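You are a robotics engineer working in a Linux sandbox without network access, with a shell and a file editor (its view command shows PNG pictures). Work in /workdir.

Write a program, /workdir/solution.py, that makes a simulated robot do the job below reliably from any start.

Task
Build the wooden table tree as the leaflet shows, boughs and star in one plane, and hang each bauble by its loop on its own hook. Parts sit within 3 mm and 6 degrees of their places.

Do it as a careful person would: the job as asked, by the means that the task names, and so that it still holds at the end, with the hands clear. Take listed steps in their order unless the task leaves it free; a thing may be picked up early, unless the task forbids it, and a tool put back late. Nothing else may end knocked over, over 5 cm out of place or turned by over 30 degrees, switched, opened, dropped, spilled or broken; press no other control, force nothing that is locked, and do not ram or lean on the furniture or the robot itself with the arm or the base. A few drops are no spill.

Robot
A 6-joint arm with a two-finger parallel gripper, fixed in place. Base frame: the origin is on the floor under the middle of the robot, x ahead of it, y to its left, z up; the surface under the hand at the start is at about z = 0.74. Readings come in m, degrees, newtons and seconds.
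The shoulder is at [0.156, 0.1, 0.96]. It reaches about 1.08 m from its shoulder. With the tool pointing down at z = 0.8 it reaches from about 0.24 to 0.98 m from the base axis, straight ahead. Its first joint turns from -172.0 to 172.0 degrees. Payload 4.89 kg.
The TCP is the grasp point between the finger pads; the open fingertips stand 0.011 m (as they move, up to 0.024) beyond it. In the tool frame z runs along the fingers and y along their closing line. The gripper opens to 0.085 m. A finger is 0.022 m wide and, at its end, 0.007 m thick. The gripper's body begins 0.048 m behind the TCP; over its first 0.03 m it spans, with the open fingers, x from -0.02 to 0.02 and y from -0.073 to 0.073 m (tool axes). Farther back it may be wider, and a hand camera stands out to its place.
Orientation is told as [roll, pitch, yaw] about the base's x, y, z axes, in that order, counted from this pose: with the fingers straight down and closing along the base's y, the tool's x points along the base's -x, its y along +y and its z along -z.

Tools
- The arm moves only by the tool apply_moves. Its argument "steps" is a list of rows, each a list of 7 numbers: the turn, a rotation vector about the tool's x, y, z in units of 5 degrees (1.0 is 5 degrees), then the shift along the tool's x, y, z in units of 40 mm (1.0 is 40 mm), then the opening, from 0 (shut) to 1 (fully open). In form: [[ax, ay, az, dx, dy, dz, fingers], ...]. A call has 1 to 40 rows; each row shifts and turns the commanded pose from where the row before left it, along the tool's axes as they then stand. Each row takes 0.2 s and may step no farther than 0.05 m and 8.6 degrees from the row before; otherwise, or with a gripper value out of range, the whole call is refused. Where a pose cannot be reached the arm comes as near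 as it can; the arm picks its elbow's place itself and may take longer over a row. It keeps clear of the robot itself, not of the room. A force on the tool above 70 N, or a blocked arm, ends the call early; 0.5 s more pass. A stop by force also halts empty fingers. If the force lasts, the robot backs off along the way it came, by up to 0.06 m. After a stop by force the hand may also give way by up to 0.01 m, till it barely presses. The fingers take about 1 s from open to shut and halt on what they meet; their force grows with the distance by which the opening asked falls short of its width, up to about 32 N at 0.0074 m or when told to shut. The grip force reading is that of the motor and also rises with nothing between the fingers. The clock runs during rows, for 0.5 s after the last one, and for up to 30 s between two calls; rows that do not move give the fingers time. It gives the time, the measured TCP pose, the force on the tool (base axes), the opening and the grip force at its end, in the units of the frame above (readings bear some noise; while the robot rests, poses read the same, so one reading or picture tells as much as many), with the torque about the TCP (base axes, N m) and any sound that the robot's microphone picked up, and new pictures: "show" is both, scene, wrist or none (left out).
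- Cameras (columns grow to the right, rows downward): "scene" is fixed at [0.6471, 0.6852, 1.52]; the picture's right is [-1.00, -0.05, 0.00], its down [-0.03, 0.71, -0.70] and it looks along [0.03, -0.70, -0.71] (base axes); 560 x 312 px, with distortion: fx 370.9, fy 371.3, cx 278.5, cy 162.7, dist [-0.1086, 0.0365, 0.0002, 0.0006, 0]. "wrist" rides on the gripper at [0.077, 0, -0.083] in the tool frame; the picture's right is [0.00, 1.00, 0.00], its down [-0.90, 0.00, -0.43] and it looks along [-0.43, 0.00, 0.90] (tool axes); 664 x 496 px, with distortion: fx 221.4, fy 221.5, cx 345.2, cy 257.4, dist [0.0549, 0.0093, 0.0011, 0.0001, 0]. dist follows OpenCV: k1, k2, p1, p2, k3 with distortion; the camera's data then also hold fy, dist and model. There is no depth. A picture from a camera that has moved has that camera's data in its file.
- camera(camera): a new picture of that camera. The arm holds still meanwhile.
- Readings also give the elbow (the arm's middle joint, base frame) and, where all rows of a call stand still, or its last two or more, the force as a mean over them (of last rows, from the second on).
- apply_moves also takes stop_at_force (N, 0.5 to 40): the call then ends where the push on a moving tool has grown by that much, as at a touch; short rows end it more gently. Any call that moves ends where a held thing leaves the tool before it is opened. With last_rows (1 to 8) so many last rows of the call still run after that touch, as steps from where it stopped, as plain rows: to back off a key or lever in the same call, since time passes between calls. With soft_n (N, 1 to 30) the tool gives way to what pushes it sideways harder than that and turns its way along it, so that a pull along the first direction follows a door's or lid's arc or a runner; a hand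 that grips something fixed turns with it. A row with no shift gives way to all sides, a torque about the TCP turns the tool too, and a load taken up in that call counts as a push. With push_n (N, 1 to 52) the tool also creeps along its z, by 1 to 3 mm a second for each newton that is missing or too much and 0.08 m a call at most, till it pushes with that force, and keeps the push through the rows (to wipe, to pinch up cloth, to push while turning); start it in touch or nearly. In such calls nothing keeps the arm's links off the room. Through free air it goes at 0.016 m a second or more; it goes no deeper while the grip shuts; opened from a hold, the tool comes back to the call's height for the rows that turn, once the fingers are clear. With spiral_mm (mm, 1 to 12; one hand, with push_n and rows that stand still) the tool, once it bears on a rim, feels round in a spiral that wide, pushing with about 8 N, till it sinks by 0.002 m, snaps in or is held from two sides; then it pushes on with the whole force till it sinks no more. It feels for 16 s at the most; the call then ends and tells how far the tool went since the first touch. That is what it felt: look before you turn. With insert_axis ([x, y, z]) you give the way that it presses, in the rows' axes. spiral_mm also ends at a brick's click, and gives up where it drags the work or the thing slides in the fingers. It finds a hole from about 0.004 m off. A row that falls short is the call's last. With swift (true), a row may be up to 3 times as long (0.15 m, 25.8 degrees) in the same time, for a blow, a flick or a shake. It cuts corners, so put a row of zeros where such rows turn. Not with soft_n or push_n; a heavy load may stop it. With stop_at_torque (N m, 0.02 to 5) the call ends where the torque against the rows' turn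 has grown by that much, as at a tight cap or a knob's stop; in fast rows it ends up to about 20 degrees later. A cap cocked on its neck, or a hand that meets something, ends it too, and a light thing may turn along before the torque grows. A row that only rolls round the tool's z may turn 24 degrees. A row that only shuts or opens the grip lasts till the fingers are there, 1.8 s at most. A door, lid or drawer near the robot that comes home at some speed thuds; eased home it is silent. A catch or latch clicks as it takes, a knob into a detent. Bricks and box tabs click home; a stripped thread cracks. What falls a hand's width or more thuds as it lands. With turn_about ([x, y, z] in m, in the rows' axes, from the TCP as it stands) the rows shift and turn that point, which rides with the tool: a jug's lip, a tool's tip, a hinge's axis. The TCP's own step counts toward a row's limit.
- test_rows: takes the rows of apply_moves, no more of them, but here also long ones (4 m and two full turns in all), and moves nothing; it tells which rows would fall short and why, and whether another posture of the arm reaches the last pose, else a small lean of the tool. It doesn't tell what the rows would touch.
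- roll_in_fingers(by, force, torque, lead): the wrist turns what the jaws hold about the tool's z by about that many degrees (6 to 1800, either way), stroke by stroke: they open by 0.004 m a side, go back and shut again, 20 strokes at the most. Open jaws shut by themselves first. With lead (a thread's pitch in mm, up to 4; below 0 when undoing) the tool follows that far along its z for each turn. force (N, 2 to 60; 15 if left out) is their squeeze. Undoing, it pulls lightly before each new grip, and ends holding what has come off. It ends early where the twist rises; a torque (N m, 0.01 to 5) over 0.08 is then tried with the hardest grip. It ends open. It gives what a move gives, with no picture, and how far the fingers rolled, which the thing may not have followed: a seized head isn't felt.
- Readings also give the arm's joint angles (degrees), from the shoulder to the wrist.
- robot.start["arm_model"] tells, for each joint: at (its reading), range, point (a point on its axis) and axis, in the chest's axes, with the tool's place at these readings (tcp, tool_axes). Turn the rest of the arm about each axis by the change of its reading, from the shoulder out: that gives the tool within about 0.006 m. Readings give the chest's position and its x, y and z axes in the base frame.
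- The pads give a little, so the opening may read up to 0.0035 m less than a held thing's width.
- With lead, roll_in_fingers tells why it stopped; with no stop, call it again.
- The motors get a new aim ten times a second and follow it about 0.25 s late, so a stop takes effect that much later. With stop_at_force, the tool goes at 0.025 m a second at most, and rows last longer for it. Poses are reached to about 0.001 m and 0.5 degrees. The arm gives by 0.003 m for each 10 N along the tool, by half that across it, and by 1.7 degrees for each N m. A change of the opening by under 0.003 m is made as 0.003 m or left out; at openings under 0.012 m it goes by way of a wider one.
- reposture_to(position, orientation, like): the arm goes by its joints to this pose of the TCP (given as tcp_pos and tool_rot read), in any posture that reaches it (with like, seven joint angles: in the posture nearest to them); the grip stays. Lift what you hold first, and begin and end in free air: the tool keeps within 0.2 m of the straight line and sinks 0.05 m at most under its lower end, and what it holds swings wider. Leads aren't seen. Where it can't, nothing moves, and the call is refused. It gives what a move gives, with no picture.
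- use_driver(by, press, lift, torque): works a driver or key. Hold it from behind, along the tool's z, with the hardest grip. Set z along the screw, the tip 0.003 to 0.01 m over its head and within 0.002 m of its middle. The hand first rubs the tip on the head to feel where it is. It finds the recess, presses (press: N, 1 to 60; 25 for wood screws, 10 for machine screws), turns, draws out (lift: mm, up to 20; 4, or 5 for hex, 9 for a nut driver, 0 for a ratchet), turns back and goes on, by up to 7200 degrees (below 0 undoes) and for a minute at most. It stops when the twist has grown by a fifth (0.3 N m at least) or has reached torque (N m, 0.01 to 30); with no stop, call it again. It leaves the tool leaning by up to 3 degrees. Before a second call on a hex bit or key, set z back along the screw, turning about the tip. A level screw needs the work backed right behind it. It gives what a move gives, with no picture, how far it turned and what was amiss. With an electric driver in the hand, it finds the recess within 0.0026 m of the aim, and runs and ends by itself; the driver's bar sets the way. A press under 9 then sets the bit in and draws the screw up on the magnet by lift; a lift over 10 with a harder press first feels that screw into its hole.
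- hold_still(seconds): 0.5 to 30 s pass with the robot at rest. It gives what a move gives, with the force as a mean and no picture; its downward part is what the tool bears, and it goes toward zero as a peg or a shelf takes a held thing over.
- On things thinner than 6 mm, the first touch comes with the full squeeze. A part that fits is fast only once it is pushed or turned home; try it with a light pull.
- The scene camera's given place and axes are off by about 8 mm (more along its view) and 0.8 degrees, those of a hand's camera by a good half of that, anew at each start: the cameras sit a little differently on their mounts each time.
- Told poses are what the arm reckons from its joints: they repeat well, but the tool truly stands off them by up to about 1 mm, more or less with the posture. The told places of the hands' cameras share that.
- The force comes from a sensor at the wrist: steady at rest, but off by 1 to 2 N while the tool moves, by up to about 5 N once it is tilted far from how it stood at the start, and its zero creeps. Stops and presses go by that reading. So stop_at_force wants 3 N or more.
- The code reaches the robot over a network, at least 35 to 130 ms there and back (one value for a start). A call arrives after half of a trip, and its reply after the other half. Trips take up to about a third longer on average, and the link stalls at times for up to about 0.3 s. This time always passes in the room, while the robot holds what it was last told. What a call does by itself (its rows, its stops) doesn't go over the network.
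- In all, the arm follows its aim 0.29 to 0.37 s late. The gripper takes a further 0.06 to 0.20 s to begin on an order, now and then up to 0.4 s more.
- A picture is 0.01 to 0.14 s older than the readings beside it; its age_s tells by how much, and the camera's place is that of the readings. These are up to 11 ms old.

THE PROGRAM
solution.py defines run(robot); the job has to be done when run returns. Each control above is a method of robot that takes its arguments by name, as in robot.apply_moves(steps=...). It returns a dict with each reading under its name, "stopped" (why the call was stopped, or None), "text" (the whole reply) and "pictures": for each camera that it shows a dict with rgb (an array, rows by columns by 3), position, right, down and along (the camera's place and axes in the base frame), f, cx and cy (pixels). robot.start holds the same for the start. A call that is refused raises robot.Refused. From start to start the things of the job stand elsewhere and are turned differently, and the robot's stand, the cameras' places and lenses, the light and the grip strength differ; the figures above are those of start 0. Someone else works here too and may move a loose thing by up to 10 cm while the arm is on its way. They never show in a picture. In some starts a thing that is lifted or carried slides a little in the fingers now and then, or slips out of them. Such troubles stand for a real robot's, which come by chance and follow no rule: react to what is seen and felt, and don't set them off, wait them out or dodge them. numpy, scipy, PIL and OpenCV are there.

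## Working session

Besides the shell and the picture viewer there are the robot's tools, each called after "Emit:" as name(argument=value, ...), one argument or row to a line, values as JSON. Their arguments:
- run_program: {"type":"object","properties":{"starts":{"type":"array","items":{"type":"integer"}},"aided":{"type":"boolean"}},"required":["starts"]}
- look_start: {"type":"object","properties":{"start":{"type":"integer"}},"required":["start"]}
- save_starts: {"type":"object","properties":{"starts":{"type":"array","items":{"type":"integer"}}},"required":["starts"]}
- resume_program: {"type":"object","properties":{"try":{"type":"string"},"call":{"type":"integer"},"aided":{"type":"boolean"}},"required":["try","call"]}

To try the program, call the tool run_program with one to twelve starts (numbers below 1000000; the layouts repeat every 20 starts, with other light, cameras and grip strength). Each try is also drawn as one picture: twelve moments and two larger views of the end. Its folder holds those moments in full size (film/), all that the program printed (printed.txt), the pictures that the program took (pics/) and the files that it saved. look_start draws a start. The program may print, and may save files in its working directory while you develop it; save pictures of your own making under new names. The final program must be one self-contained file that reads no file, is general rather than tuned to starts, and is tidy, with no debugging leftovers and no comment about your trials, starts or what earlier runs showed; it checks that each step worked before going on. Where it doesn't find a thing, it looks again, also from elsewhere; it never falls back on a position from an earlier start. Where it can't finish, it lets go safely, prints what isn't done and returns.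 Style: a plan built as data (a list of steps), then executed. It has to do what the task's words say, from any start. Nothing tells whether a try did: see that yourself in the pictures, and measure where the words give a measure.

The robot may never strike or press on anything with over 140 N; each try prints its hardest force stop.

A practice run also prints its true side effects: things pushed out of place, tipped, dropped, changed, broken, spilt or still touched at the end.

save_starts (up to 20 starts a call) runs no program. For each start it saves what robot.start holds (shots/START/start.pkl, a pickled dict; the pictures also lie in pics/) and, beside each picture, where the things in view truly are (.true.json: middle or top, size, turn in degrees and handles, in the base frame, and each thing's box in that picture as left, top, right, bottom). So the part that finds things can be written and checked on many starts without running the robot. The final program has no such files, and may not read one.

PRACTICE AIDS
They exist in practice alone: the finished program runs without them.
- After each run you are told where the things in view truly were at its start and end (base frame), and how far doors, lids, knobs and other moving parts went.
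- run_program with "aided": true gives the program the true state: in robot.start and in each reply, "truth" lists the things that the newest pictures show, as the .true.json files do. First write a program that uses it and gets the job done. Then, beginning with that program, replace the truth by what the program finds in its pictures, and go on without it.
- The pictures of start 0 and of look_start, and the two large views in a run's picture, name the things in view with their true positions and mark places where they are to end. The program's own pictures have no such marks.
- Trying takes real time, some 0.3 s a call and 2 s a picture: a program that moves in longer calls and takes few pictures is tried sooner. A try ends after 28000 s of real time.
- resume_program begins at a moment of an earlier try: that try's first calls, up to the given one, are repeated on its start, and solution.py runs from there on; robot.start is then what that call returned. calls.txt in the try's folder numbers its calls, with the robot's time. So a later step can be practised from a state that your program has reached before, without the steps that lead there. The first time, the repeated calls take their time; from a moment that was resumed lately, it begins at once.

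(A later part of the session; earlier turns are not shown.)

```bash
cd /workdir; cat src/c_vision.py src/d_calibration.py
```

```text
# ---------------------------------------------------------------- pictures, and fitting shapes to them

GAMMA = 2.2


class View:
    """A picture with its camera; mount is the correction to the camera's told pose."""

    def __init__(self, picture, mount=None, tool=None, gap=None):
        self.image = picture["rgb"].astype(np.float32)
        self.light = (self.image / 255) ** GAMMA
        self.size = np.array(self.image.shape[1::-1])
        u, _, vt = np.linalg.svd(np.array([picture[axis] for axis in ("right", "down", "along")], float).T)
        self.told = pose(picture["position"])
        self.told[:3, :3] = u @ vt
        self.camera = self.told if mount is None else self.told @ mount
        self.focal = np.array([picture["f"], picture.get("fy", picture["f"])], float)
        self.middle = np.array([picture["cx"], picture["cy"]], float)
        self.lens = np.array(picture.get("dist", np.zeros(5)), float)
        self.tool = tool
        self.blockers = [] if tool is None else [(hand_shape(round(gap, 3)), tool)]

    @property
    def eye(self):
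        return self.camera[:3, 3]

    def edges(self):
        """For each pixel the squared colour slopes, from which the slope in any direction follows."""
        down, right = np.gradient(cv2.GaussianBlur(self.image, (0, 0), 0.7), axis=(0, 1))
        return cv2.GaussianBlur(np.dstack([(right * right).sum(2), (right * down).sum(2), (down * down).sum(2)]), (0, 0), 0.8)

    def behind(self, *blockers):
        """This view with more (shape, pose) pairs in the way."""
        view = copy.copy(self)
        view.blockers = self.blockers + list(blockers)
        return view

    def from_tool(self):
        """This view in the tool frame."""
        view, back = copy.copy(self), inverse(self.tool)
        view.camera, view.blockers = back @ self.camera, [(shape, back @ T) for shape, T in self.blockers]
        return view

    def foreseen(self, tool, gap):
        """A view that tells what would be in sight with the hand at another pose and opening."""
        view = copy.copy(self)
        view.camera, view.tool = tool @ inverse(self.tool) @ self.camera, tool
        view.blockers = [(hand_shape(round(gap, 3)), tool)]
        return view

    def project(self, points):
        q = (np.asarray(points, float) - self.eye) @ self.camera[:3, :3]
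        x, y = np.moveaxis(np.clip(q[..., :2] / np.maximum(q[..., 2:], 1e-6), -2, 2), -1, 0)
        k1, k2, p1, p2, k3 = self.lens
        r = x * x + y * y
        gain = 1 + r * (k1 + r * (k2 + r * k3))
        bent = [x * gain + 2 * p1 * x * y + p2 * (r + 2 * x * x), y * gain + p1 * (r + 2 * y * y) + 2 * p2 * x * y]
        return np.stack(bent, -1) * self.focal + self.middle

    def rays(self, pixels):
        matrix = np.array([[self.focal[0], 0, self.middle[0]], [0, self.focal[1], self.middle[1]], [0, 0, 1]])
        flat = cv2.undistortPointsIter(np.asarray(pixels, float).reshape(-1, 1, 2), matrix, self.lens,
                                       None, None, (3, 30, 1e-7)).reshape(-1, 2)
        return unit(np.c_[flat, np.ones(len(flat))] @ self.camera[:3, :3].T)

    def at_height(self, pixels, z):
        rays = self.rays(pixels)
        return self.eye + rays * ((z - self.eye[2]) / np.minimum(rays[:, 2], -1e-3))[:, None]

    def frames(self, points, border=4):
        pixels = self.project(points)
        ahead = (np.asarray(points) - self.eye) @ self.camera[:3, 2] > 0.01
        return ahead & np.all((pixels >= border) & (pixels <= self.size - 1 - border), -1)

    def sees(self, points, border=4):
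        seen = self.frames(points, border)
        for shape, T in self.blockers:
            back = inverse(T)
            seen[seen] = ~shape.hides(carry(back, points[seen]), carry(back, self.eye))
        return seen

    def colours(self, pixels, image=None, how=cv2.INTER_CUBIC):
        """The colours at an array of pixels, rows by columns by 2."""
        grid = np.clip(pixels, -10, 5000).astype(np.float32)
        return cv2.remap(self.image if image is None else image, grid[..., 0], grid[..., 1], how,
                         borderMode=cv2.BORDER_REPLICATE)


def marks_in_sight(view, shape, T):
    """The shape's marks that the view shows clear of each other: indices, pixels, normals and weights."""
    points = carry(T, shape.points)
    index = np.flatnonzero(view.sees(points) & ~shape.hides(shape.points, carry(inverse(T), view.eye)))
    pixels = view.project(points[index])
    along = view.project(points[index] + shape.tangents[index] @ T[:3, :3].T * MM) - pixels
    normals = unit(along[:, ::-1] * (1, -1))
    keep = norm(along) > 0.15
    if len(index) > 1:
        i, j = cKDTree(pixels).query_pairs(5.0, output_type="ndarray").T
        gap = np.abs(np.sum((pixels[i] - pixels[j]) * normals[i], 1))
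        crowded = ((shape.lines[index[i]] != shape.lines[index[j]]) & (gap > 0.6) & (gap < 2.6)
                   & (np.abs(np.sum(normals[i] * normals[j], 1)) > 0.9))
        keep[i[crowded]] = keep[j[crowded]] = False
    return index[keep], pixels[keep], normals[keep], np.minimum(norm(along)[keep], 1.0)


def contrast(view, image, pixels, normals, widths, offsets):
    """At these offsets across each mark: the size of the colour step, or how a wire of that half width stands out."""
    spots = pixels[:, None] + offsets[..., None] * normals[:, None]
    along = normals[:, None, ::-1] * (1, -1)

    def band(across):
        centre = spots + across[:, None, None] * normals[:, None]
        return sum(view.colours(centre + k * along, image) for k in (-1, 0, 1)) / 3

    wire = widths > 0
    half = np.where(wire, widths + 1.3, 0.6)
    left, right = band(-half), band(half)
    size = norm(right - left)
    if wire.any():
        core = (band(widths * 0.5) + band(-widths * 0.5)) / 2
        size[wire] = np.sqrt(np.maximum(np.sum((core - left) * (core - right), 2), 0))[wire]
    return size


def find_edges(view, pixels, normals, widths, reach):
    """The offset and strength of the likeliest edge near each mark.

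    It is placed in linear light, because there the lens's blur does not shift it to the dark side.
    """
    offsets = np.arange(-reach - 0.5, reach + 0.51, 0.5)
    size = contrast(view, view.image, pixels, normals, widths, offsets[None])
    middle = size[:, 1:-1]
    peaks = (middle >= size[:, :-2]) & (middle >= size[:, 2:])
    merit = peaks * np.sqrt(middle) * np.exp(-0.5 * (offsets[1:-1] / reach) ** 2)
    rows, best = np.arange(len(pixels)), merit.argmax(1) + 1
    near = offsets[best, None] + np.arange(-3, 4) * 0.5
    linear = contrast(view, view.light, pixels, normals, widths, near)
    top = linear[:, 1:-1].argmax(1) + 1
    a, b, c = (linear[rows, top + k] for k in (-1, 0, 1))
    fine = np.clip(0.5 * (a - c) / np.minimum(a - 2 * b + c, -1e-9), -1, 1)
    return near[rows, top] + 0.5 * fine, np.where(merit.max(1) > 0, size[rows, best], 0)


@dataclasses.dataclass
class Fit:
    """A fitted pose, and the share of marks that the pictures bear out."""
    pose: np.ndarray
    support: float = 0.0


def matches(view, shape, T, reach):
    """Marks of the shape, where the view shows them, the normals there, weights, and whether each is distinct."""
    shape = shape.seen_from(carry(inverse(T), view.eye))
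    index, pixels, normals, weights = marks_in_sight(view, shape, T)
    if len(index) == 0:
        return None
    widths = shape.radii[index] * view.focal[0] / norm(carry(T, shape.points[index]) - view.eye)
    offsets, strength = find_edges(view, pixels, normals, widths, reach)
    trust = weights * strength ** 2 / (strength ** 2 + 12.0 ** 2) * np.where(widths > 0, 0.3, 1.0)
    return (shape.points[index], pixels + offsets[:, None] * normals, normals, trust,
            weights * shape.says(index), strength > 5)


def fit(shape, T, views, slack, reaches=(6, 4, 3, 2, 2), about=None):
    """Moves a pose till the shape's marks lie on the pictures' edges.

    slack tells how far it may be off: mm along and degrees about the axes of a frame, by default the shape's own.
    """
    slack = np.array(slack, float)
    free = np.flatnonzero(slack)
    frame = T if about is None else about
    local = inverse(frame) @ T

    def moved(x):
        step = np.zeros(6)
        step[free] = x
        return frame @ pose(step[:3] * MM, step[3:]) @ local

    def misses(x):
        now = moved(x)
        return np.concatenate([np.sum((view.project(carry(now, m[0])) - m[1]) * m[2], 1) for view, m in found])

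    x = np.zeros(len(free))
    for reach in reaches:
        found = [(view, m) for view in views if (m := matches(view, shape, moved(x), reach))]
        if sum(len(m[0]) for _, m in found) < 8:
            return Fit(T)
        trust, weights, distinct = (np.concatenate([m[k] for _, m in found]) for k in (3, 4, 5))
        miss = misses(x)
        slopes = np.stack([(misses(x + 0.01 * e) - miss) / 0.01 for e in np.eye(len(free))], 1)
        step = np.zeros(len(free))
        for scale in np.geomspace(reach * 0.6, reach * 0.25, 6):
            weight = trust / (1 + ((miss + slopes @ step) / scale) ** 2) ** 2
            stiffness = slopes.T @ (slopes * weight[:, None]) + np.diag(slack[free] ** -2.0)
            step = -np.linalg.solve(stiffness, slopes.T @ (weight * miss) + x / slack[free] ** 2)
        x = x + step
    return Fit(moved(x), np.average(distinct & (np.abs(misses(x)) < 0.8), weights=weights))


def best_fit(shape, starts, *arguments, merit=lambda found: found.support, **options):
    return max((fit(shape, T, *arguments, **options) for T in starts), key=merit)


def scan(shape, starts, views, spans, about=None, count=8):
    """From grids of poses round the starts, those where the marks lie best on edges; spans is ordered as a fit's slack."""
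    grid = np.stack(np.meshgrid(*(np.atleast_1d(span) for span in spans), indexing="ij"), -1)
    steps = np.tile(np.eye(4), (grid[..., 0].size, 1, 1))
    steps[:, :3, :3] = Rotation.from_rotvec(grid.reshape(-1, 6)[:, 3:], degrees=True).as_matrix()
    steps[:, :3, 3] = grid.reshape(-1, 6)[:, :3] * MM
    peaks = []
    for T in starts:
        frame = T if about is None else about
        poses, scores = frame @ steps @ inverse(frame) @ T, np.zeros(len(steps))
        for view in views:
            outline = shape.seen_from(carry(inverse(T), view.eye))
            index, _, normals, weights = (column[::2] for column in marks_in_sight(view, outline, T))
            if len(index):
                points = (poses[:, :3, :3] @ outline.points[index].T + poses[:, :3, 3:]).swapaxes(1, 2)
                tensor = view.colours(view.project(points), view.edges, cv2.INTER_LINEAR)
                x, y = normals.T
                slope = np.sqrt(np.abs(np.sum(tensor * np.c_[x * x, 2 * x * y, y * y], 2)))
                scores += (slope / (slope + 5) - 0.35) @ (weights * outline.says(index))
        tops = scores >= maximum_filter(scores.reshape(grid.shape[:-1]), 3).ravel()
        peaks += zip(scores[tops], poses[tops])
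    return [T for _, T in heapq.nlargest(count, peaks, key=lambda peak: peak[0])]


# ---------------------------------------------------------------- how the hand camera sits on its mount

def features(view):
    grey = cv2.cvtColor(view.image.astype(np.uint8), cv2.COLOR_RGB2GRAY)
    spots, marks = cv2.SIFT_create(contrastThreshold=0.02, enable_precise_upscale=True).detectAndCompute(grey, None)
    if len(spots) < 2:
        return np.zeros((0, 3)), marks
    rays = view.rays([spot.pt for spot in spots])
    keep = (np.array([spot.size for spot in spots]) < 9) & view.sees(view.eye + 0.5 * rays)
    return rays[keep] @ view.camera[:3, :3], marks[keep]


def calibrate(views):
    """The mount under which rays to the same spot from different views meet, and those spots."""
    found, pairs, rays = [features(view) for view in views], [], []
    for (i, (rays_i, marks_i)), (j, (rays_j, marks_j)) in itertools.combinations(enumerate(found), 2):
        if min(len(rays_i), len(rays_j)) > 1 and norm(views[i].eye - views[j].eye) > 0.03:
            for best, second in cv2.BFMatcher().knnMatch(marks_i, marks_j, k=2):
                if best.distance < 0.7 * second.distance:
                    pairs.append((i, j))
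                    rays.append((rays_i[best.queryIdx], rays_j[best.trainIdx]))
    if len(pairs) < 50:
        raise Trouble("the pictures have too little in common to check the camera")
    pairs, rays, told = np.array(pairs), np.array(rays), np.array([view.told for view in views])

    def sights(x):
        cameras = (told @ pose(x[:3] * MM, x[3:]))[pairs]
        return cameras[:, :, :3, 3], np.einsum("nkij,nkj->nki", cameras[:, :, :3, :3], rays)

    def misses(x):
        eyes, ways = sights(x)
        normals = np.cross(unit(eyes[:, 1] - eyes[:, 0])[:, None], ways)
        miss = np.sum(normals[:, 0] * ways[:, 1], 1) / norm(normals.reshape(-1, 6))
        return np.r_[miss * views[0].focal[0], x / (40, 40, 40, 4, 4, 4)]

    x = np.zeros(6)
    for scale in (2.0, 0.6, 0.3):
        solved = least_squares(misses, x, loss="cauchy", f_scale=scale)
        x = solved.x
    eyes, ways = sights(x)
    across = np.cross(ways[:, 0], ways[:, 1])
    depth = np.sum(np.cross(eyes[:, 1] - eyes[:, 0], ways[:, 1]) * across, 1) / norm(across) ** 2
    sound = (np.abs(solved.fun[:-6]) < 0.6) & (depth > 0) & (norm(across) > 0.1)
    return pose(x[:3] * MM, x[3:]), (eyes[:, 0] + depth[:, None] * ways[:, 0])[sound]
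```

```bash
cd /workdir; cat src/d_finding.py src/e_room.py
```

```text
# ---------------------------------------------------------------- finding things on the table

CELL = 3 * MM


def likeness(view, colour):
    """How much each pixel has of a colour, from 0 to 1."""
    red, green, blue = np.moveaxis(cv2.GaussianBlur(view.image, (0, 0), 0.8), 2, 0)
    total = red + green + blue + 30
    if colour in ("dark", "brown"):
        measure = (0.9 - total / cv2.medianBlur((total / 4).astype(np.uint8), 61).clip(1) / 4) / 0.4
        measure *= (colour == "dark") | ((red > 1.2 * green) & (red < 2.4 * green))
    elif colour == "silver":
        measure = (blue / total - cv2.medianBlur((blue / total * 400).astype(np.uint8), 61) / 400) / 0.05
        measure *= (blue < red + 10) & (green < red + 10)
    else:
        measure = {"green": (green - red + 0.02 * total) / 0.08, "red": (red - 1.8 * green) / 0.15,
                   "blue": (blue - red + 0.04 * total) / 0.12,
                   "gold": np.minimum(green - 1.8 * blue, 3 * green - 1.5 * red) / 0.1}[colour] / total
    return np.clip(measure, 0, 1).astype(np.float32)


def in_sight(view, height):
    """For each pixel, whether nothing known stands between the camera and this height."""
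    pixels = np.stack(np.meshgrid(*(np.arange(2, side, 4) for side in view.size)), 2)
    clear = view.sees(view.at_height(pixels, height), border=0).reshape(pixels.shape[:2])
    return cv2.resize(cv2.erode(clear.astype(np.float32), np.ones((3, 3))), tuple(view.size))


def stencil(length, width, yaw):
    """Weighs what lies in a rectangle against what lies round it."""
    steps = np.arange(-round(length / 2 / CELL) - 6, round(length / 2 / CELL) + 7) * CELL
    along, across = np.moveaxis(np.abs(carry(upright((0, 0, 0), -yaw), np.dstack(np.meshgrid(steps, steps, [0])))), 2, 0)[:2]
    inside = (along <= length / 2) & (across <= width / 2)
    beyond = np.maximum(along - length / 2, across - width / 2)
    around = (beyond > 4 * MM) & (beyond < 15 * MM)
    kernel = inside / inside.sum() - around / around.sum()
    if length > 3 * width:
        ends = around & (across <= width / 2)
        kernel -= 0.5 * ends / ends.sum()
    return kernel.astype(np.float32)


def spots(views, colour, heights, length, width, around, reach):
    """Where the views agree on a patch of this colour and size at these heights: (score, x, y, yaw), best first."""
    steps = np.arange(-reach, reach, CELL)
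    x, y = np.meshgrid(around[0] + steps, around[1] + steps)
    total, count = np.zeros(x.shape, np.float32), np.zeros(x.shape, np.float32)
    for view in views:
        picture = np.dstack([likeness(view, colour), in_sight(view, min(heights))])
        for height in heights:
            points = np.dstack([x, y, np.full(x.shape, height)])
            like, clear = np.moveaxis(view.colours(view.project(points), picture, cv2.INTER_LINEAR), 2, 0)
            weight = clear * view.frames(points) / len(heights)
            total += like * weight
            count += weight
    plan = total / (count + 0.2)
    yaws = np.arange(0, 180, 6) if length > 1.5 * width else [0]
    scores = np.array([cv2.filter2D(plan, -1, stencil(length, width, yaw)) for yaw in yaws])
    best = scores.max(0)
    peaks = np.argwhere((best >= cv2.dilate(best, np.ones((11, 11), np.uint8))) & (best > 0.08))
    return sorted(((best[i, j], x[i, j], y[i, j], yaws[scores[:, i, j].argmax()]) for i, j in peaks), reverse=True)


@dataclasses.dataclass(frozen=True)
class Kind:
    """A sort of part. It shows its colour at some heights over its origin, in a patch of some length and width."""
    shape: Shape
    colour: str
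    heights: tuple
    patch: tuple
    turns: tuple = (0,)  # the yaws to try beside the patch's own
    period: int = 180  # the turn after which it looks the same
    width: float = 0.0  # between the fingers
    merit: float = 1.35  # what colour and edges must add up to
    slack: tuple = (5, 5, 0.3, 0, 0, 5)  # how far off it may stand once it has been found
    middle: float = 0.0  # the height of its middle over its origin
    fallen_patch: tuple = ()
    rests: tuple = ()  # how it may lie after a fall, a long patch along x: a tilt, and a spin about its own z


def find(kind, views, around, reach, level, tries=5, sure=True):
    """The likeliest thing of a kind that stands at this level near a place, or None; sure tells if the camera is checked."""
    best, best_merit = None, kind.merit
    patches = spots(views, kind.colour, level + np.array(kind.heights), *kind.patch, around, reach)
    for score, x, y, yaw in patches[:tries]:
        for turn in kind.turns:
            found = fit(kind.shape, upright((x, y, level), yaw + turn), views, (8, 8, 0 if sure else 6, 0, 0, 15))
            if found.support + score > best_merit:
                best, best_merit = found.pose, found.support + score
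    return best


def sightings(kind, views, levels, around, reach):
    """Where a fallen thing of a kind may lie, best first: poses on the surface under it, with x along its patch."""
    found = [(score, upright((x, y, level), yaw)) for level in levels
             for score, x, y, yaw in spots(views, kind.colour, [level + 0.015], *kind.fallen_patch, around, reach)]
    distinct = []
    for score, T in sorted(found, key=lambda sighting: -sighting[0]):
        if score > 0.2 and all(apart(T, other)[0] > 0.05 for other in distinct):
            distinct.append(T)
    return distinct


def fit_fallen(kind, views, spot):
    """How a thing of a kind lies at a spot where it has been sighted."""
    shape, middle = kind.shape, shifted(spot, 0.015 * Z)
    yaws = (0, 180) if kind.fallen_patch[0] > 1.5 * kind.fallen_patch[1] else range(0, 360, 15)
    starts = [resting(shape, middle @ pose(turn=yaw * Z) @ pose(turn=tilt) @ pose(-kind.middle * Z, spin * Z), spot[2, 3])
              for yaw in yaws for tilt, spin in kind.rests]
    spans = (np.arange(-12, 13, 3), np.arange(-6, 7, 2), np.arange(-3, 16, 3), 0, np.arange(-10, 11, 5), (-4, 0, 4))
    if shape.ball:
        ball = best_fit(BALL, scan(BALL, [middle], views, (*spans[:3], 0, 0, 0)), views, (3, 3, 3, 0, 0, 0)).pose
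        starts, spans = [shifted(T, (ball - T)[:3, 3]) for T in starts], np.zeros(6)
    return best_fit(shape, scan(shape, starts, views, spans, middle, 16), views, (3, 3, 3, 10, 10, 10), (4, 3, 2, 2), middle)


def find_leaflet(points, foot):
    """The middle of the leaflet's front edge, from spots in space of which most are print on it."""
    points = points[(np.abs(points[:, 2] - TABLE - 0.14) < 0.13) & (norm(points[:, :2] - foot[:2]) < 0.6)]
    setback = (points[:, 2] - TABLE) * math.tan(math.radians(LEAFLET_LEAN))
    most, best = 30, None
    for yaw in range(360):
        ahead = points @ heading(yaw + 90) - setback
        near = np.abs(ahead[:, None] - ahead[::max(1, len(ahead) // 40)]) < 0.004
        if near.size and near.sum(0).max() > most:
            on = near[:, near.sum(0).argmax()]
            ends = np.percentile(points[on] @ heading(yaw), (1, 99))
            most, best = on.sum(), upright(ends.mean() * heading(yaw) + ahead[on].mean() * heading(yaw + 90) + TABLE * Z, yaw)
    return best


def find_board(views, around, reach):
    """The board under which the coloured things stand as they are packed; the star is at its +y end."""
    seen = {colour: np.array(spots(views, colour, [TABLE + height], size, size, around, reach)[:10]).reshape(-1, 4)
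            for colour, height, size in (("red", 0.036, 0.022), ("blue", 0.036, 0.022), ("gold", 0.07, 0.02))}
    slots = [(seen[colour], np.array([x, y, 0.0])) for colour, x, y in PACKING if colour in seen and len(seen[colour])]
    best, best_merit = None, 1.5
    for (seen_a, a), (seen_b, b) in itertools.combinations(slots, 2):
        for p, q in itertools.product(seen_a[:, 1:3], seen_b[:, 1:3]):
            if abs(norm(q - p) - norm(b - a)) < 0.008:
                board = upright((*p, TABLE), azimuth(q - p) - azimuth(b - a)) @ pose(-a)
                merit = sum(np.max(them[:, 0] * np.exp(-(norm(them[:, 1:3] - carry(board, slot)[:2]) / 0.01) ** 2))
                            for them, slot in slots)
                if merit > best_merit:
                    best, best_merit = board, merit
    return None if best is None else fit(BOARD, best, views, (4, 4, 0, 0, 0, 3)).pose


# ---------------------------------------------------------------- where the arm can go

SHOULDER = np.array([0.06, 0.0, 0.96])  # on the first joint's axis
UPPER_ARM, FOREARM, SIDE_STEP, WRIST_LINK, HAND_LENGTH = 0.425, 0.392, 0.134, 0.1, 0.242
JOINT_LOW = np.array([-106.5, -90, 11, -63, 22, -171])  # the first keeps the forearm off the stand's mast
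JOINT_HIGH = np.array([168, 110, 155, 245, 145, 171])
JOINT_SPARE = np.array([0.5, 2, 3, 3, 3, 8])  # what a plan leaves for corrections
MAST = (20, -13)  # with the first joint above and the second below these, the elbow meets the mast
WRIST_NEAREST = 0.26  # to the first joint's axis
LINK_SIZES = np.array([(62, 62, 260), (52, 60, 52), (52, 52, 70)]) * MM
CLUTTER = 0.11  # how high the things stand that the job has no use for
ROOMY = 0.03  # gaps wider than this are not worked out


def bearing(place):
    return azimuth(place - SHOULDER)


def posture(poses):
    """For each tool pose: the joint angles, and the poses of the forearm and the two wrist housings."""
    x, y, z, place = np.moveaxis(poses[:, :3], 2, 0)
    wrist = place - HAND_LENGTH * z - SHOULDER
    swing = np.arctan2(wrist[:, 1], wrist[:, 0]) - np.arcsin(np.minimum(SIDE_STEP / norm(wrist[:, :2]), 1))
    out = np.c_[np.cos(swing), np.sin(swing), 0 * swing]
    side = np.cross(Z, out)
    link = unit(np.cross(z, side))
    end = wrist - WRIST_LINK * link - SIDE_STEP * side
    bend = np.arccos(np.clip((norm(end) ** 2 - UPPER_ARM ** 2 - FOREARM ** 2) / (2 * UPPER_ARM * FOREARM), -1, 1))
    lift = (np.arctan2(np.sum(end * out, 1), end[:, 2])
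            - np.arctan2(FOREARM * np.sin(bend), UPPER_ARM + FOREARM * np.cos(bend)))
    elbow = UPPER_ARM * (np.sin(lift)[:, None] * out + np.cos(lift)[:, None] * Z)
    joints = np.c_[swing, lift, bend, lift + bend - np.arctan2(-link[:, 2], np.sum(link * out, 1)),
                   np.arccos(np.sum(z * side, 1)), np.arctan2(np.sum(y * link, 1), -np.sum(x * link, 1))]
    links = np.tile(np.eye(4), (len(poses), 3, 1, 1))
    for i, (middle, along) in enumerate((((elbow + end) / 2, unit(end - elbow)),
                                         (end + 0.09 * side, link), (end + SIDE_STEP * side, link))):
        links[:, i, :3] = np.stack([np.cross(side, along), side, along, SHOULDER + middle], 2)
    return np.degrees(joints), links


def separation(A, a, B, b):
    """A lower bound for the gaps between pairs of boxes with these poses and half sizes."""
    u, v = A[:, :3, :3], B[:, :3, :3]
    rows_u, rows_v = u.swapaxes(1, 2), v.swapaxes(1, 2)
    crossed = np.cross(rows_u[:, :, None], rows_v[:, None]).reshape(-1, 9, 3)
    axes = np.concatenate([rows_u, rows_v, unit(crossed)], 1)
    between_middles = np.abs(axes @ (A - B)[:, :3, 3:])
    return (between_middles - np.abs(axes @ u) @ a[..., None] - np.abs(axes @ v) @ b[..., None]).max((1, 2))


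class Room:
    """Tells how near the arm, the hand and its load come to a list of (shape, pose) pairs."""

    def __init__(self, things, spare=0.0):
        self.low, self.high = JOINT_LOW + spare * JOINT_SPARE, JOINT_HIGH - spare * JOINT_SPARE
        self.boxes = np.array([T @ box for shape, T in things for box, _ in shape.bulk])
        self.sizes = np.array([size for shape, _ in things for _, size in shape.bulk])

    def gaps(self, poses, gap, load=None):
        """The narrowest gap at each tool pose; below zero where the arm cannot take it."""
        poses = np.array(poses)
        joints, links = posture(poses)
        bulk = hand_shape(round(gap, 3)).bulk + ([(load[1] @ box, size) for box, size in load[0].bulk] if load else [])
        boxes = np.concatenate([links, poses[:, None] @ np.array([box for box, _ in bulk])], 1)
        sizes = np.r_[LINK_SIZES, [size for _, size in bulk]]
        offsets = np.einsum("pmoi,oij->pmoj", boxes[:, :, None, :3, 3] - self.boxes[:, :3, 3], self.boxes[:, :3, :3])
        rough = norm(np.maximum(np.abs(offsets) - self.sizes, 0)) - norm(sizes)[:, None]
        p, m, o = np.nonzero(rough < ROOMY)
        leeway = np.c_[joints - self.low, self.high - joints, np.maximum(MAST[0] - joints[:, 0], joints[:, 1] - MAST[1])]
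        wrists = norm((poses[:, :3, 3] - HAND_LENGTH * poses[:, :3, 2] - SHOULDER)[:, :2])
        gaps = np.minimum(np.minimum(leeway.min(1) * 0.01, wrists - WRIST_NEAREST), ROOMY)
        np.minimum.at(gaps, p, separation(boxes[p, m], sizes[m], self.boxes[o], self.sizes[o]))
        return gaps


def line(A, B, stride=0.02, turn=6.0):
    """Poses from A straight to B, turning the way round that the wrist allows."""
    joints, _ = posture(np.array([A, B]))
    swivel = np.diff(joints[:, 0] - joints[:, 5])[0]
    distance, angle = apart(A, B)
    swivel *= angle > 45 or abs(swivel) > 180
    rest = turn_of(upright((0, 0, 0), -swivel) @ B @ inverse(A))
    count = max(1, math.ceil(max(distance / stride, (abs(swivel) + norm(rest)) / turn)))
    shares = np.arange(1, count + 1)[:, None] / count
    poses = np.tile(A, (count, 1, 1))
    turns = Rotation.from_rotvec(shares * swivel * Z, degrees=True) * Rotation.from_rotvec(shares * rest, degrees=True)
    poses[:, :3, :3] = turns.as_matrix() @ A[:3, :3]
    poses[:, :3, 3] += shares * (B - A)[:3, 3]
    return poses


def path(*stops, stride=0.02):
    return np.concatenate([stops[:1]] + [line(A, B, stride) for A, B in zip(stops, stops[1:])])


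def waypoints(end):
    """Poses by way of which to get to or from a pose, each with whether it is close to being straight above it."""
    outward = (end[:3, 3] - SHOULDER) * (1, 1, 0)
    bases = [end, end @ pose((0, 0, -0.06))] + [shifted(end, 0.05 * heading(yaw_of(end) + turn)) for turn in (0, 90, 180, 270)]
    bases += [shifted(end, -0.5 * max(norm(outward) - 0.5, 0.1) * unit(outward))]
    bases += [upright(SHOULDER, turn) @ pose(-SHOULDER) @ shifted(end, 0.55 * unit(outward) - outward) for turn in (0, -25, 25)]
    return [(shifted(base, (z - base[2, 3]) * Z), norm((base - end)[:2, 3]) < 0.07) for base in bases
            for z in [base[2, 3]] + [z for z in (0.91, 0.96, 1.03, 1.1, 1.17) if z > base[2, 3] + 0.02]]


def route(things, start, goal, gap, load):
    """The stops of a short and roomy way between two tool poses, or None.

    Low down it only rises from the start and sinks to the goal, since not all on the table is known.
    """
    room, lofty = Room(things), Room(things + [(TABLETOP, pose((0, 0, TABLE + CLUTTER)))])
    nodes, columns = [start, goal], [0, 1]
    for column, end in enumerate((start, goal)):
        for node, above in waypoints(end)[1:]:
            nodes.append(node)
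            columns.append(column if above else None)
    gaps, places = room.gaps(nodes, gap, load), np.array(nodes)[:, :3, 3]
    usable = np.flatnonzero(np.where(np.equal(columns, None), lofty.gaps(nodes, gap, load), gaps) > min(*gaps[:2], 4 * MM) - MM)

    def tightness(i, j):
        """The detour that it is worth to avoid this leg."""
        poses = line(nodes[i], nodes[j])
        wanted = np.min([gaps[k] - MM + 0.1 * np.maximum(norm(poses[:, :3, 3] - places[k]) - 0.06, 0) for k in (0, 1)], 0)
        distance, angle = apart(nodes[i], nodes[j])
        low = columns[i] == columns[j] is not None or (distance < 0.12 and angle < 20 and j == 1)
        found = (room if low else lofty).gaps(poses, gap, load)
        if np.any(found < np.minimum(wanted, 4 * MM)):
            return math.inf
        return 30 * max(np.max(np.minimum(wanted, 0.025) - found), 0)

    queue, reached = [(0.0, 0.0, True, [0])], set()
    while queue and gaps[1] > 0:
        estimate, length, checked, way = heapq.heappop(queue)
        if way[-1] in reached:
            continue
        if not checked:
            extra = tightness(*way[-2:])
            if extra < math.inf:
                heapq.heappush(queue, (estimate + extra, length + extra, True, way))
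        elif way[-1] == 1:
            return [nodes[i] for i in way[1:]]
        else:
            reached.add(way[-1])
            for i in usable:
                further = length + 0.03 + norm(places[i] - places[way[-1]])
                heapq.heappush(queue, (further + 1.3 * norm(places[i] - places[1]), further, False, way + [i]))
    return None
```

```bash
cd /workdir; cat src/f_arm.py src/g_plan.py
```

```text
# ---------------------------------------------------------------- moving

FULLY_OPEN = 0.085
TOUCH = 3.5  # newtons


class Arm:
    """The robot's calls, in terms of poses; view is the hand camera's latest picture."""

    def __init__(self, robot):
        self.robot, self.mount, self.opening = robot, np.eye(4), FULLY_OPEN
        self.read(robot.start)

    def read(self, reply):
        self.reply, self.gap = reply, reply["finger_gap"]
        self.stopped = reply["stopped"] or next((key for key in reply if key.startswith("out of reach")), None)
        self.pose = pose(reply["tcp_pos"])
        turn = Rotation.from_euler("xyz", reply["tool_rot"], degrees=True)
        self.pose[:3, :3] = turn.as_matrix() @ np.diag([-1.0, 1.0, -1.0])
        if "wrist" in reply.get("pictures", {}):
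            self.view = View(reply["pictures"]["wrist"], self.mount, self.pose, self.gap)

    @property
    def opening_now(self):
        """The gap that the fingers have or are about to have."""
        return self.opening or self.gap

    def move(self, *stops, stride=0.04, rest=0, show=None, **options):
        """Goes straight from stop to stop, then rests for some rows; tells whether nothing stopped it."""
        poses = [self.pose]
        for stop in stops:
            poses += [poses[-1]] * (len(poses) > 1) + list(line(poses[-1], stop, stride, turn=8.0))
        poses += [poses[-1]] * rest
        steps = [inverse(A) @ B for A, B in zip(poses, poses[1:])]
        rows = [[*(turn_of(step) / 5).tolist(), *(step[:3, 3] / 0.04).tolist(), self.opening / FULLY_OPEN]
                for step in steps]
        for first in range(0, len(rows), 40):
            if show and first + 40 >= len(rows):
                options["show"] = show
            self.read(self.robot.apply_moves(steps=rows[first:first + 40], **options))
            if self.stopped:
                return False
        return True

    def go(self, *stops, **options):
        """A move through free air."""
        if not self.move(*stops, **options):
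            raise Trouble(self.stopped)

    def feel(self, *stops, stride, force=TOUCH, **options):
        """A move that ends at a touch; tells whether it got all the way."""
        if not self.move(*stops, stride=stride, stop_at_force=force, **options) and "force" not in self.stopped:
            raise Trouble(self.stopped)
        return not self.stopped

    def look(self, *stops, stride=0.04):
        self.go(*stops, stride=stride, rest=2, show="wrist")
        return self.view

    def fingers(self, opening):
        self.opening = opening
        self.move(rest=2)


# ---------------------------------------------------------------- the plan

BOUGH_HALVES = {"long bough": 112, "medium bough": 80, "short bough": 48}
BAUBLE_BOUGHS = {"red": "long bough", "silver": "medium bough", "blue": "short bough"}
HANGING = HOOK[1][1] * MM + 1.9 * MM - LOOP_RADIUS - LOOP_HEIGHT  # a hung ball's height over its bough's underside

KINDS = {
    "foot": Kind(FOOT, "dark", (FOOT_HEIGHT,), (0.018, 0.018), (0, 45), 90, merit=1.5),
    "trunk": Kind(TRUNK, "brown", (0.035, 0.055, 0.085, 0.115, 0.145), (0.014, 0.014), (0, 30, 60), 90, 0.016, 1.05,
                  slack=(4, 4, 0, 0.7, 0.7, 5), middle=0.13, fallen_patch=(0.26, 0.014), rests=((92 * Y, 0),)),
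    "star": Kind(STAR, "gold", (0.04, 0.05), (0.04, 0.014), (0, -25, 25), 180, 0.014, 1.25,
                 slack=(5, 5, 0.4, 0.5, 0.5, 6), middle=0.04, fallen_patch=(0.034, 0.034), rests=((90 * X, 0),)),
    **{name: Kind(bough_shape(half, hole), "green", (0.017,), (2 * half * MM, BOUGH_WIDTH), width=BOUGH_WIDTH,
                  middle=0.017, fallen_patch=(2 * half * MM, BOUGH_WIDTH), rests=((0 * X, 0), (90 * X, 0), (180 * X, 0)))
       for (name, half), hole in zip(BOUGH_HALVES.items(), (16.8, 12.8, 8.8))},
    **{f"{colour} bauble {number}": Kind(BAUBLE, colour, (0.0,), (0.022, 0.022), (0, 60, 120), 180, 0.028, 1.0,
                                         slack=(4, 4, 0.7, 4, 4, 15), fallen_patch=(0.022, 0.022),
                                         rests=tuple((tilt * Y, spin) for tilt in (10, 35, 60, 85, 110) for spin in (0, 60, 120)))
       for colour in BAUBLE_BOUGHS for number in (1, 2)},
}


@dataclasses.dataclass(frozen=True)
class Step:
    """Bring a part to a place in the frame of what takes it: "seat" it, "hang" it or "lay" it back."""
    action: str
    part: str
    onto: str
    place: tuple
    top: float = 0.0  # the height in that frame above which it is free
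    mouth: float = 0.0  # the height from which on it is a close fit
    yaw: float = 0.0


PLAN = [
    Step("seat", "trunk", "foot", (0, 0, FOOT_FLOOR), FOOT_HEIGHT, FOOT_HEIGHT),
    Step("seat", "long bough", "trunk", (0, 0, 82 * MM), TRUNK_HEIGHT, 146 * MM),
    Step("seat", "medium bough", "trunk", (0, 0, 146 * MM), TRUNK_HEIGHT, 210 * MM),
    Step("seat", "short bough", "trunk", (0, 0, 210 * MM), TRUNK_HEIGHT, TRUNK_HEIGHT),
    Step("seat", "star", "trunk", (0, 0, 210 * MM + BOUGH_HEIGHT), TRUNK_HEIGHT, TRUNK_HEIGHT),
] + [
    Step("hang", f"{colour} bauble {number}", bough, (side * (BOUGH_HALVES[bough] + HOOK[1][0]) * MM, 0, HANGING))
    for colour, bough in BAUBLE_BOUGHS.items() for number, side in ((1, 1), (2, -1))
]


# ---------------------------------------------------------------- how to hold a part and bring it to its place

PADS = 12 * MM * Z  # the middle of the finger pads in the tool frame
PAD_HALF = 11 * MM
CAMERA = np.array([77, 0, -83]) * MM
FALLEN = 20  # a part that tilts by more than this does not stand


@dataclasses.dataclass(frozen=True)
class Grip:
    """A way to hold a part: the tool's pose in the part's frame, and the width between the fingers."""
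    cost: float
    tool: np.ndarray
    width: float


def pinching(point, yaw, lean, depth, width):
    """The tool pose that has a point well between the pads, and the fingertips no more than a depth below it."""
    inset = depth / (abs(math.sin(math.radians(lean))) + math.cos(math.radians(lean)))
    return tool_pose(point, yaw, lean) @ pose((np.sign(lean) * (inset - PAD_HALF), 0, inset - finger_reach(width)))


def standing_grips(kind):
    """(cost, tool pose in the part's frame) with the fingers closing along the part's y."""
    if kind.shape is TRUNK:
        return [((lean - 48) / 15, tool_pose((0, 0, 0.115), 0, lean)) for lean in (48, 56, 64)]
    if kind.shape is STAR:
        return [(abs(lean - 25) / 20, tool_pose((0, 0, 0.056), 0, lean)) for lean in (0, 12, 25, 37, 48)]
    ways = []
    for lean, back, roll in itertools.product(range(10, 56, 5), np.arange(0, 0.3 * kind.patch[0], 0.008), (0, -10, 10, -18, 18)):
        tips = pose((-back, 0, (2.5 + 0.5 * abs(roll)) * MM + PAD_HALF * math.sin(math.radians(lean))), roll * X)
        tool = tips @ tool_pose((0, 0, 0), 0, lean) @ pose(-finger_reach(kind.width) * Z)
        crowding = max(0.05 - norm(kind.shape.points - carry(tool, CAMERA)).min(), 0) / 0.02
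        ways.append((abs(lean - 28) / 25 + (back / 0.04) ** 2 + abs(roll) / 5 + crowding, tool))
    return ways


def fallen_grips(kind, T):
    """(cost, tool pose, width) for a wooden part that has fallen over.

    Trunk and star are taken so that the hand can stand them up. A bough is taken high, to be tipped back.
    """
    if kind.shape is TRUNK or kind.shape is STAR:
        height, depth, width = (0.115, 6 * MM, kind.width) if kind.shape is TRUNK else (STAR_ARMS, 5 * MM, STAR_SPAN)
        return [(abs(lean + 38) / 15, pinching(carry(T, height * Z), azimuth(T[:3, 2]), lean, depth, width), width)
                for lean in range(-46, -13, 8)]
    width, height = (BOUGH_HEIGHT, BOUGH_WIDTH) if tilt_of(T) < 135 else (BOUGH_WIDTH, BOUGH_HEIGHT)
    top = carry(T, kind.middle * Z) + height / 2 * Z
    return [(0.0, pinching(top, yaw_of(T) + turn, 0, 7 * MM, width), width) for turn in (0, 180)]


def bauble_grips(kind, T):
    """(cost, tool pose, width); best is a hand that leans ahead under the loop, and looks through it."""
    ways, standing = [], tilt_of(T) < 60
    ideals = [T @ tool_pose((0, 0, 0), yaw, 28) for yaw in (0, 180)]
    for yaw, lean in itertools.product(range(0, 360, 15), range(10, 56, 5) if standing else range(-55, 26, 10)):
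        tool = pinching(T[:3, 3], yaw_of(T) + yaw, lean, BALL_RADIUS - BALL_SUNK - 1.5 * MM, kind.width)
        if abs(T[:3, 2] @ tool[:3, 1]) < 0.45:
            ways.append((min(apart(tool, ideal)[1] for ideal in ideals) / 15, tool, kind.width))
    return ways


def grips(kind, T):
    """The ways to take a part that is at a pose."""
    if kind.shape is BAUBLE:
        ways = bauble_grips(kind, T)
    elif tilt_of(T) > FALLEN:
        ways = fallen_grips(kind, T)
    else:
        ways = [(cost, T @ pose(turn=yaw * Z) @ tool, kind.width)
                for cost, tool in standing_grips(kind) for yaw in range(0, 360, kind.period)]
    return [Grip(cost + awkwardness(tool), inverse(T) @ tool, width) for cost, tool, width in ways]


def awkwardness(tools):
    """A small cost that favours a hand which faces away from the robot."""
    return 0.05 * (1 + np.sum(unit(tools[..., :2, 0]) * unit(tools[..., :2, 3] - SHOULDER[:2]), -1))


def squared(kind, held):
    """A part's pose in the tool frame once the fingers have pressed it straight between them."""
    if kind.shape is not BAUBLE:
        across = held[:3, np.abs(held[1, :3]).argmax()]
        held = pose(PADS, np.degrees(np.cross(across, np.sign(across[1]) * Y))) @ pose(-PADS) @ held
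    return shifted(held, -carry(held, kind.middle * Z)[1] * Y)


@functools.cache
def attitudes(step):
    """The ways a part may come to its place: their costs, and its poses in the frame of what takes it."""
    kind, home = KINDS[step.part], upright(step.place, step.yaw)
    if step.action == "hang":
        ways = [((yaw / 16) ** 2 + (pitch / 14) ** 2 + (roll / 18) ** 2,
                 home @ pose(LOOP_HEIGHT * Z, (side + yaw) * Z) @ pose(turn=roll * X) @ pose(turn=pitch * Y) @ pose(-LOOP_HEIGHT * Z))
                for side in (0, 180) for yaw in range(-36, 37, 12) for pitch in range(-20, 21, 10) for roll in range(-32, 33, 8)]
    elif step.action == "lay" and kind.shape is BAUBLE:
        ways = [(abs(wrap(yaw, 180)) / 45 + tilt / 8 + lift / 3, home @ pose(lift * MM * Z, tilt * heading(axis)) @ pose(turn=yaw * Z))
                for yaw in range(0, 360, 15) for lift in (2, 6) for tilt in (0, 12, 24, 36) for axis in range(0, 360, 45 if tilt else 360)]
    elif step.action == "lay" and step.part in BOUGH_HALVES:
        ways = [(abs(wrap(yaw, 180)) / 45 + math.hypot(x, y) / 0.05 + abs(roll) / 30 + lift / 6,
                 resting(kind.shape, home @ upright((x, y, 0), yaw) @ pose(turn=roll * X), lift * MM))
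                for yaw in range(0, 360, 20) for x, y in itertools.product((-0.06, 0, 0.06), repeat=2)
                for roll in (0, -32, 32, -135, 135) for lift in (1, 6)]
    else:
        ways = [(0.0, home @ pose(turn=yaw * Z)) for yaw in range(0, 360, kind.period)]
    return tuple(np.array(column) for column in zip(*ways))


def lead_in(step, attitude):
    """The part's poses from in front of its place into it, in the frame of what takes it."""
    if step.action != "hang":
        return [shifted(attitude, (step.top + 0.03 - step.place[2]) * Z), attitude]
    out = np.sign(step.place[0]) * X
    run, rise = (np.array(HOOK[2]) - HOOK[1]) * MM
    at_tip = shifted(attitude, run * out + (rise + LOOP_RADIUS - 1.9 * MM) * Z)
    threaded = shifted(attitude, -2 * MM * out + (LOOP_RADIUS - 1.4 * MM) * Z)
    return [shifted(at_tip, 0.02 * out + 2 * MM * Z), at_tip, threaded, shifted(attitude, -2 * MM * out + 1.5 * MM * Z)]


def backed_off(tool):
    return tool @ pose((0, 0, -0.06))


def hover(grasp, kind):
    """Where the open hand waits before it closes in on a part."""
    return backed_off(grasp) if kind.shape is TRUNK or grasp[2, 0] > 0.05 else shifted(grasp, 0.05 * Z)


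def opening_for(kind, width):
    return width + (0.014 if kind.shape is BAUBLE else 0.02)


def release_for(step, width):
    return width + 0.005 if step.action == "lay" else opening_for(KINDS[step.part], width)


def best_way(step, things, holds):
    """The cheapest (cost, grip, attitude) that is clear from the pick-up to the retreat, or None.

    things maps names to (shape, pose); if the part is not among them, it is in the hand already.
    """
    kind, frame, in_hand = KINDS[step.part], things[step.onto][1], step.part not in things
    room = Room([thing for name, thing in things.items() if name != step.part], 0.4 if in_hand else 1.0)
    beside = Room([thing for name, thing in things.items() if name not in (step.part, step.onto)])
    costs, arrivals = attitudes(step)
    tools = np.array([hold.tool if in_hand else inverse(squared(kind, inverse(hold.tool))) for hold in holds])
    ends = frame @ arrivals @ tools[:, None]

    @functools.cache
    def can_take(j):
        grasp = things[step.part][1] @ holds[j].tool
        return (room.gaps(path(hover(grasp, kind), grasp), opening_for(kind, holds[j].width)).min() > MM / 2
                and room.gaps(path(grasp, shifted(grasp, 0.05 * Z)), holds[j].width).min() > MM / 2)

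    @functools.cache
    def can_end(j):
        return room.gaps(ends[j], holds[j].width) > MM

    def can_bring(j, k, pivot=0):
        tool, width = tools[j] @ pose(PADS, pivot * Y) @ pose(-PADS), holds[j].width
        way = path(*[frame @ T @ tool for T in lead_in(step, arrivals[k])])
        return (room.gaps(path(way[-1], backed_off(way[-1])), release_for(step, width)).min() > MM
                and room.gaps(way, width).min() > MM
                and beside.gaps(pose(3 * MM * Z) @ way, width, (kind.shape, inverse(tool))).min() > MM)

    totals = np.array([hold.cost for hold in holds])[:, None] + costs + awkwardness(ends)
    best = None
    for j, k in zip(*np.unravel_index(np.argsort(totals, None), totals.shape)):
        if best and totals[j, k] > best[0]:
            break
        if (in_hand or can_take(j)) and can_end(j)[k] and can_bring(j, k):
            # it counts against a grip if it would not do after the part has swung a little in the fingers
            tight = step.action == "seat" and not in_hand and not (can_bring(j, k, -9) and can_bring(j, k, 9))
            if not best or totals[j, k] + tight < best[0]:
                best = totals[j, k] + tight, holds[j], arrivals[k]
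    return best
```

```bash
cd /workdir; cat src/h_bench.py
```

```text
# ---------------------------------------------------------------- what is where

SEEN = 0.62  # the share of a thing's edges that the pictures must bear out
LOOKOUT = 1.15  # a height well above everything on the table
FOOT_VIEWS = ((-0.03, -0.14, 1.10, -50, 10), (-0.08, 0, 1.12, 25, 25), (0.03, 0.18, 1.12, -30, 15))
LEAFLET_VIEWS = ((-0.03, 0.13, 1.08, 0, 0), (-0.03, -0.13, 1.08, 0, 0), (-0.03, -0.12, 1.07, 65, 20), (-0.07, 0, 1.07, 0, 30),
                 (-0.03, 0.12, 1.07, -65, 20), (0, 0, 1.09, 100, -10), (0, 0, 1.09, -90, -10))  # ahead, left, z, yaw, lean
SIDES = (-50, 0, 50, -90, 90, 25, -25)  # from where to look at a place, in the order of choice


def is_seen(shape, found):
    return found.support > SEEN - 0.08 * (shape is BAUBLE)


class Bench:
    """Keeps track of the things on the table and in the hand, and moves the hand among them."""

    def __init__(self, robot):
        self.arm = Arm(robot)
        self.things = {"table": (TABLETOP, pose((0, 0, TABLE)))}
        self.carriers = collections.defaultdict(lambda: "table")  # what each thing rests on
        self.load = None  # the shape in the hand, with its pose in the tool frame

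    def where(self, name):
        return self.things[name][1]

    def note(self, name, T, carrier="table"):
        self.things[name], self.carriers[name] = (KINDS[name].shape, T), carrier

    def put(self, name, T):
        """Notes a new pose for a thing, and takes along what rests on it."""
        change = T @ inverse(self.where(name))
        self.things[name] = (self.things[name][0], T)
        for other in self.things:
            if self.carriers[other] == name:
                self.put(other, change @ self.where(other))

    def base_of(self, name):
        return name if self.carriers[name] == "table" else self.base_of(self.carriers[name])

    def others(self, *names):
        return [thing for name, thing in self.things.items() if name not in names]

    def is_clear(self, *stops, margin=2 * MM):
        return Room(self.others()).gaps(path(*stops), self.arm.opening_now, self.load).min() > margin

    def way_to(self, goal, margin=0.0):
        if self.is_clear(goal, margin=margin):
            return route(self.others(), self.arm.pose, goal, self.arm.opening_now, self.load)

    def clear_way_to(self, goal):
        stops = self.way_to(goal)
        if stops is None:
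            raise Trouble("there is no clear way")
        return stops

    def glances(self, middle, *asides):
        """Goes to a pose and takes pictures from beside it, as far as there is room."""
        stops, views = self.clear_way_to(middle), []
        for aside in asides:
            spots = [middle @ pose(aside * share * Y) for share in (1, 0.7, -1, 0.4)]
            views.append(self.arm.look(*stops, next((spot for spot in spots if self.is_clear(middle, spot)), middle)))
            stops = []
        return views

    def peeks(self, middle, name, point):
        """Pictures from both sides of a pose, from where most of a thing shows round a point on it."""
        shape, T = self.things[name]

        def outlook(tool):
            view, = self.screened([self.arm.view.foreseen(tool, self.arm.opening_now)], name)
            index, _, _, weights = marks_in_sight(view, shape, T)
            return weights @ np.exp(-norm(shape.points[index] - point) / 0.04 - max(apart(middle, tool)[0], 0.045) / 0.12)

        views = []
        for side in (1, -1):
            spots = [shifted(middle @ pose((0, side * aside, -back)), up * Z)
                     for aside in (0.045, 0.02, 0.075) for back in (0, 0.03) for up in (0, 0.03, 0.06)]
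            stops = next(filter(None, (self.way_to(spot, 0.006) for spot in sorted(spots, key=outlook, reverse=True))), None)
            if stops:
                views.append(self.arm.look(*stops))
        return views or self.glances(middle, 0.0)

    def views_from(self, frame, table):
        views = []
        for ahead, left, z, yaw, lean in table:
            stops = self.way_to(frame @ tool_pose((ahead, left, z - frame[2, 3]), yaw, lean), 0.015)
            if stops:
                views.append(self.arm.look(*stops))
        return views

    def views_round(self, place, distance=0.28, sides=SIDES, count=3):
        """Pictures of a place from the first of these sides that the arm can get to, looking past the load."""
        views = []
        for side in sides:
            goals = (tool_pose(place, bearing(place) + side, lean) @ pose((-0.05, aside, -distance - extra))
                     for extra in (0, 0.06, 0.12) for lean in (25, 10, 40) for aside in ((0.12, -0.12) if self.load else (0,)))
            stops = len(views) < count and next(filter(None, (self.way_to(goal, 0.02) for goal in goals)), None)
            if stops:
                views.append(self.arm.look(*stops))
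        return views

    def screened(self, views, *names):
        """The views with all but the named things in the way."""
        return [view.behind(*self.others(*names), *([(self.load[0], view.tool @ self.load[1])] if self.load else []))
                for view in views]

    def measure(self, name, views, slack, turns=(0,), height=0.0):
        """Fits a thing to the views near where it is thought to be; tells whether it is there.

        The slack is about a point at some height in the thing.
        """
        shape, T = self.things[name]
        about = upright(carry(T, height * Z), yaw_of(T))
        found = best_fit(shape, [T @ pose(turn=turn * Z) for turn in turns], self.screened(views, name), slack, about=about)
        if is_seen(shape, found):
            self.put(name, found.pose)
        return is_seen(shape, found)

    def follow(self, name):
        """Looks for a thing that has been shifted with all it stands on; tells whether it was found."""
        base = self.base_of(name)
        T, group = self.where(base), [other for other in self.things if self.base_of(other) == base]
        whole = joined([(shape, inverse(T) @ P) for shape, P in map(self.things.get, group) if shape is not BAUBLE])
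        views = self.screened(self.views_round(carry(T, whole.points[:, 2].max() / 2 * Z)), *group)
        shifts, about = np.arange(-114, 115, 3), upright(T[:3, 3], yaw_of(T))
        starts = [about @ pose(turn=turn * Z) @ inverse(about) @ T for turn in range(-20, 21, 5)]
        found = best_fit(whole, [T] + scan(whole, starts, views, (shifts, shifts, 0, 0, 0, 0), about, 16), views, (4, 4, 0.5, 0, 0, 4))
        if is_seen(whole, found) and not is_near(T, found.pose, 2 * MM, 1.5):
            self.put(base, found.pose)
        return is_seen(whole, found)

    def find_fallen(self, name, around):
        """Looks for a part that lies loose near a place, and notes it; tells whether it was found."""
        kind, levels = KINDS[name], TABLE + np.array([0, BOARD_HEIGHT, FOOT_HEIGHT])
        length = kind.fallen_patch[0]
        for spot in sightings(kind, self.screened(self.views_round(np.r_[around[:2], TABLE])), levels, around, 0.35)[:3]:
            views = self.screened(self.views_round(spot[:3, 3], 0.08 + length / 2))
            for closer in sightings(kind, views, levels, spot[:3, 3], 0.05 + length / 2)[:1]:
                found = fit_fallen(kind, views, closer)
                if found.support > SEEN:
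                    self.note(name, found.pose)
                    return True
        return False

    def survey(self):
        """Finds the foot, checks the camera's mount on the leaflet's print, and finds the other things."""
        arm = self.arm
        scene, views = View(arm.reply["pictures"]["scene"]), [arm.view]
        arm.opening = 0.05
        arm.move(shifted(arm.pose, (LOOKOUT - arm.pose[2, 3]) * Z))
        for swing in (0, 25, 50, 75, 10, -25, -50, -75):
            yaw = bearing(scene.at_height([scene.middle], TABLE)[0]) + swing
            views += self.views_from(upright(SHOULDER, yaw), [(0.47, 0, LOOKOUT, 0, 10)])
            foot = find(KINDS["foot"], views[-1:], SHOULDER + 0.55 * heading(yaw), 0.45, TABLE, sure=False)
            if foot is not None:
                break
        else:
            raise Trouble("the foot is nowhere to be seen")
        centre = np.r_[foot[:2, 3], TABLE]
        overview = [views[-1]] + self.views_from(upright(centre, bearing(centre)), FOOT_VIEWS)
        views += overview[1:]
        for sides in ((), (-60, 0, 60), (-100, 100, 30)):
            views += self.views_round(centre, 0.36, sides)
            leaflet = find_leaflet(calibrate(views)[1], centre)
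            if leaflet is not None:
                break
        else:
            raise Trouble("the leaflet is nowhere to be seen")
        self.things["leaflet"] = (LEAFLET, leaflet)
        views += self.views_from(leaflet @ pose(turn=90 * Z), LEAFLET_VIEWS)
        arm.mount, points = calibrate(views)
        for view in views:
            view.camera = view.told @ arm.mount
        if (leaflet := find_leaflet(points, centre)) is not None:
            self.things["leaflet"] = (LEAFLET, leaflet)
        for name in ("foot", "trunk", *BOUGH_HALVES, "board"):
            looks = itertools.chain([overview], (self.views_round(centre, 0.32, sides) for sides in (SIDES, SIDES[3:])))
            if not any(self.recognise(name, views, centre) for views in looks):
                raise Trouble(f"the {name} is nowhere to be seen")

    def recognise(self, name, views, around, reach=0.55):
        """Looks through the views for a thing as it is laid out, and notes it with all that comes with it."""
        if name == "board":
            T = find_board(views, around, reach)
        else:
            T = find(KINDS[name], views, around, reach, TABLE + HOLDER_FLOOR * (name == "trunk"), 8)
        if T is None:
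            return False
        if name == "board":
            self.things[name] = (BOARD, T)
            for colour, x, y in PACKING:
                part = "star" if colour == "gold" else f"{colour} bauble {1 + (x > 0)}"
                self.note(part, T @ pose((x, y, BOARD_HEIGHT + (BALL_RADIUS - BALL_SUNK) * (part != "star"))), name)
        elif name == "trunk":
            self.things["holder"] = (HOLDER, shifted(T, -HOLDER_FLOOR * Z))
            self.note(name, T, "holder")
        else:
            self.note(name, T)
        return True
```

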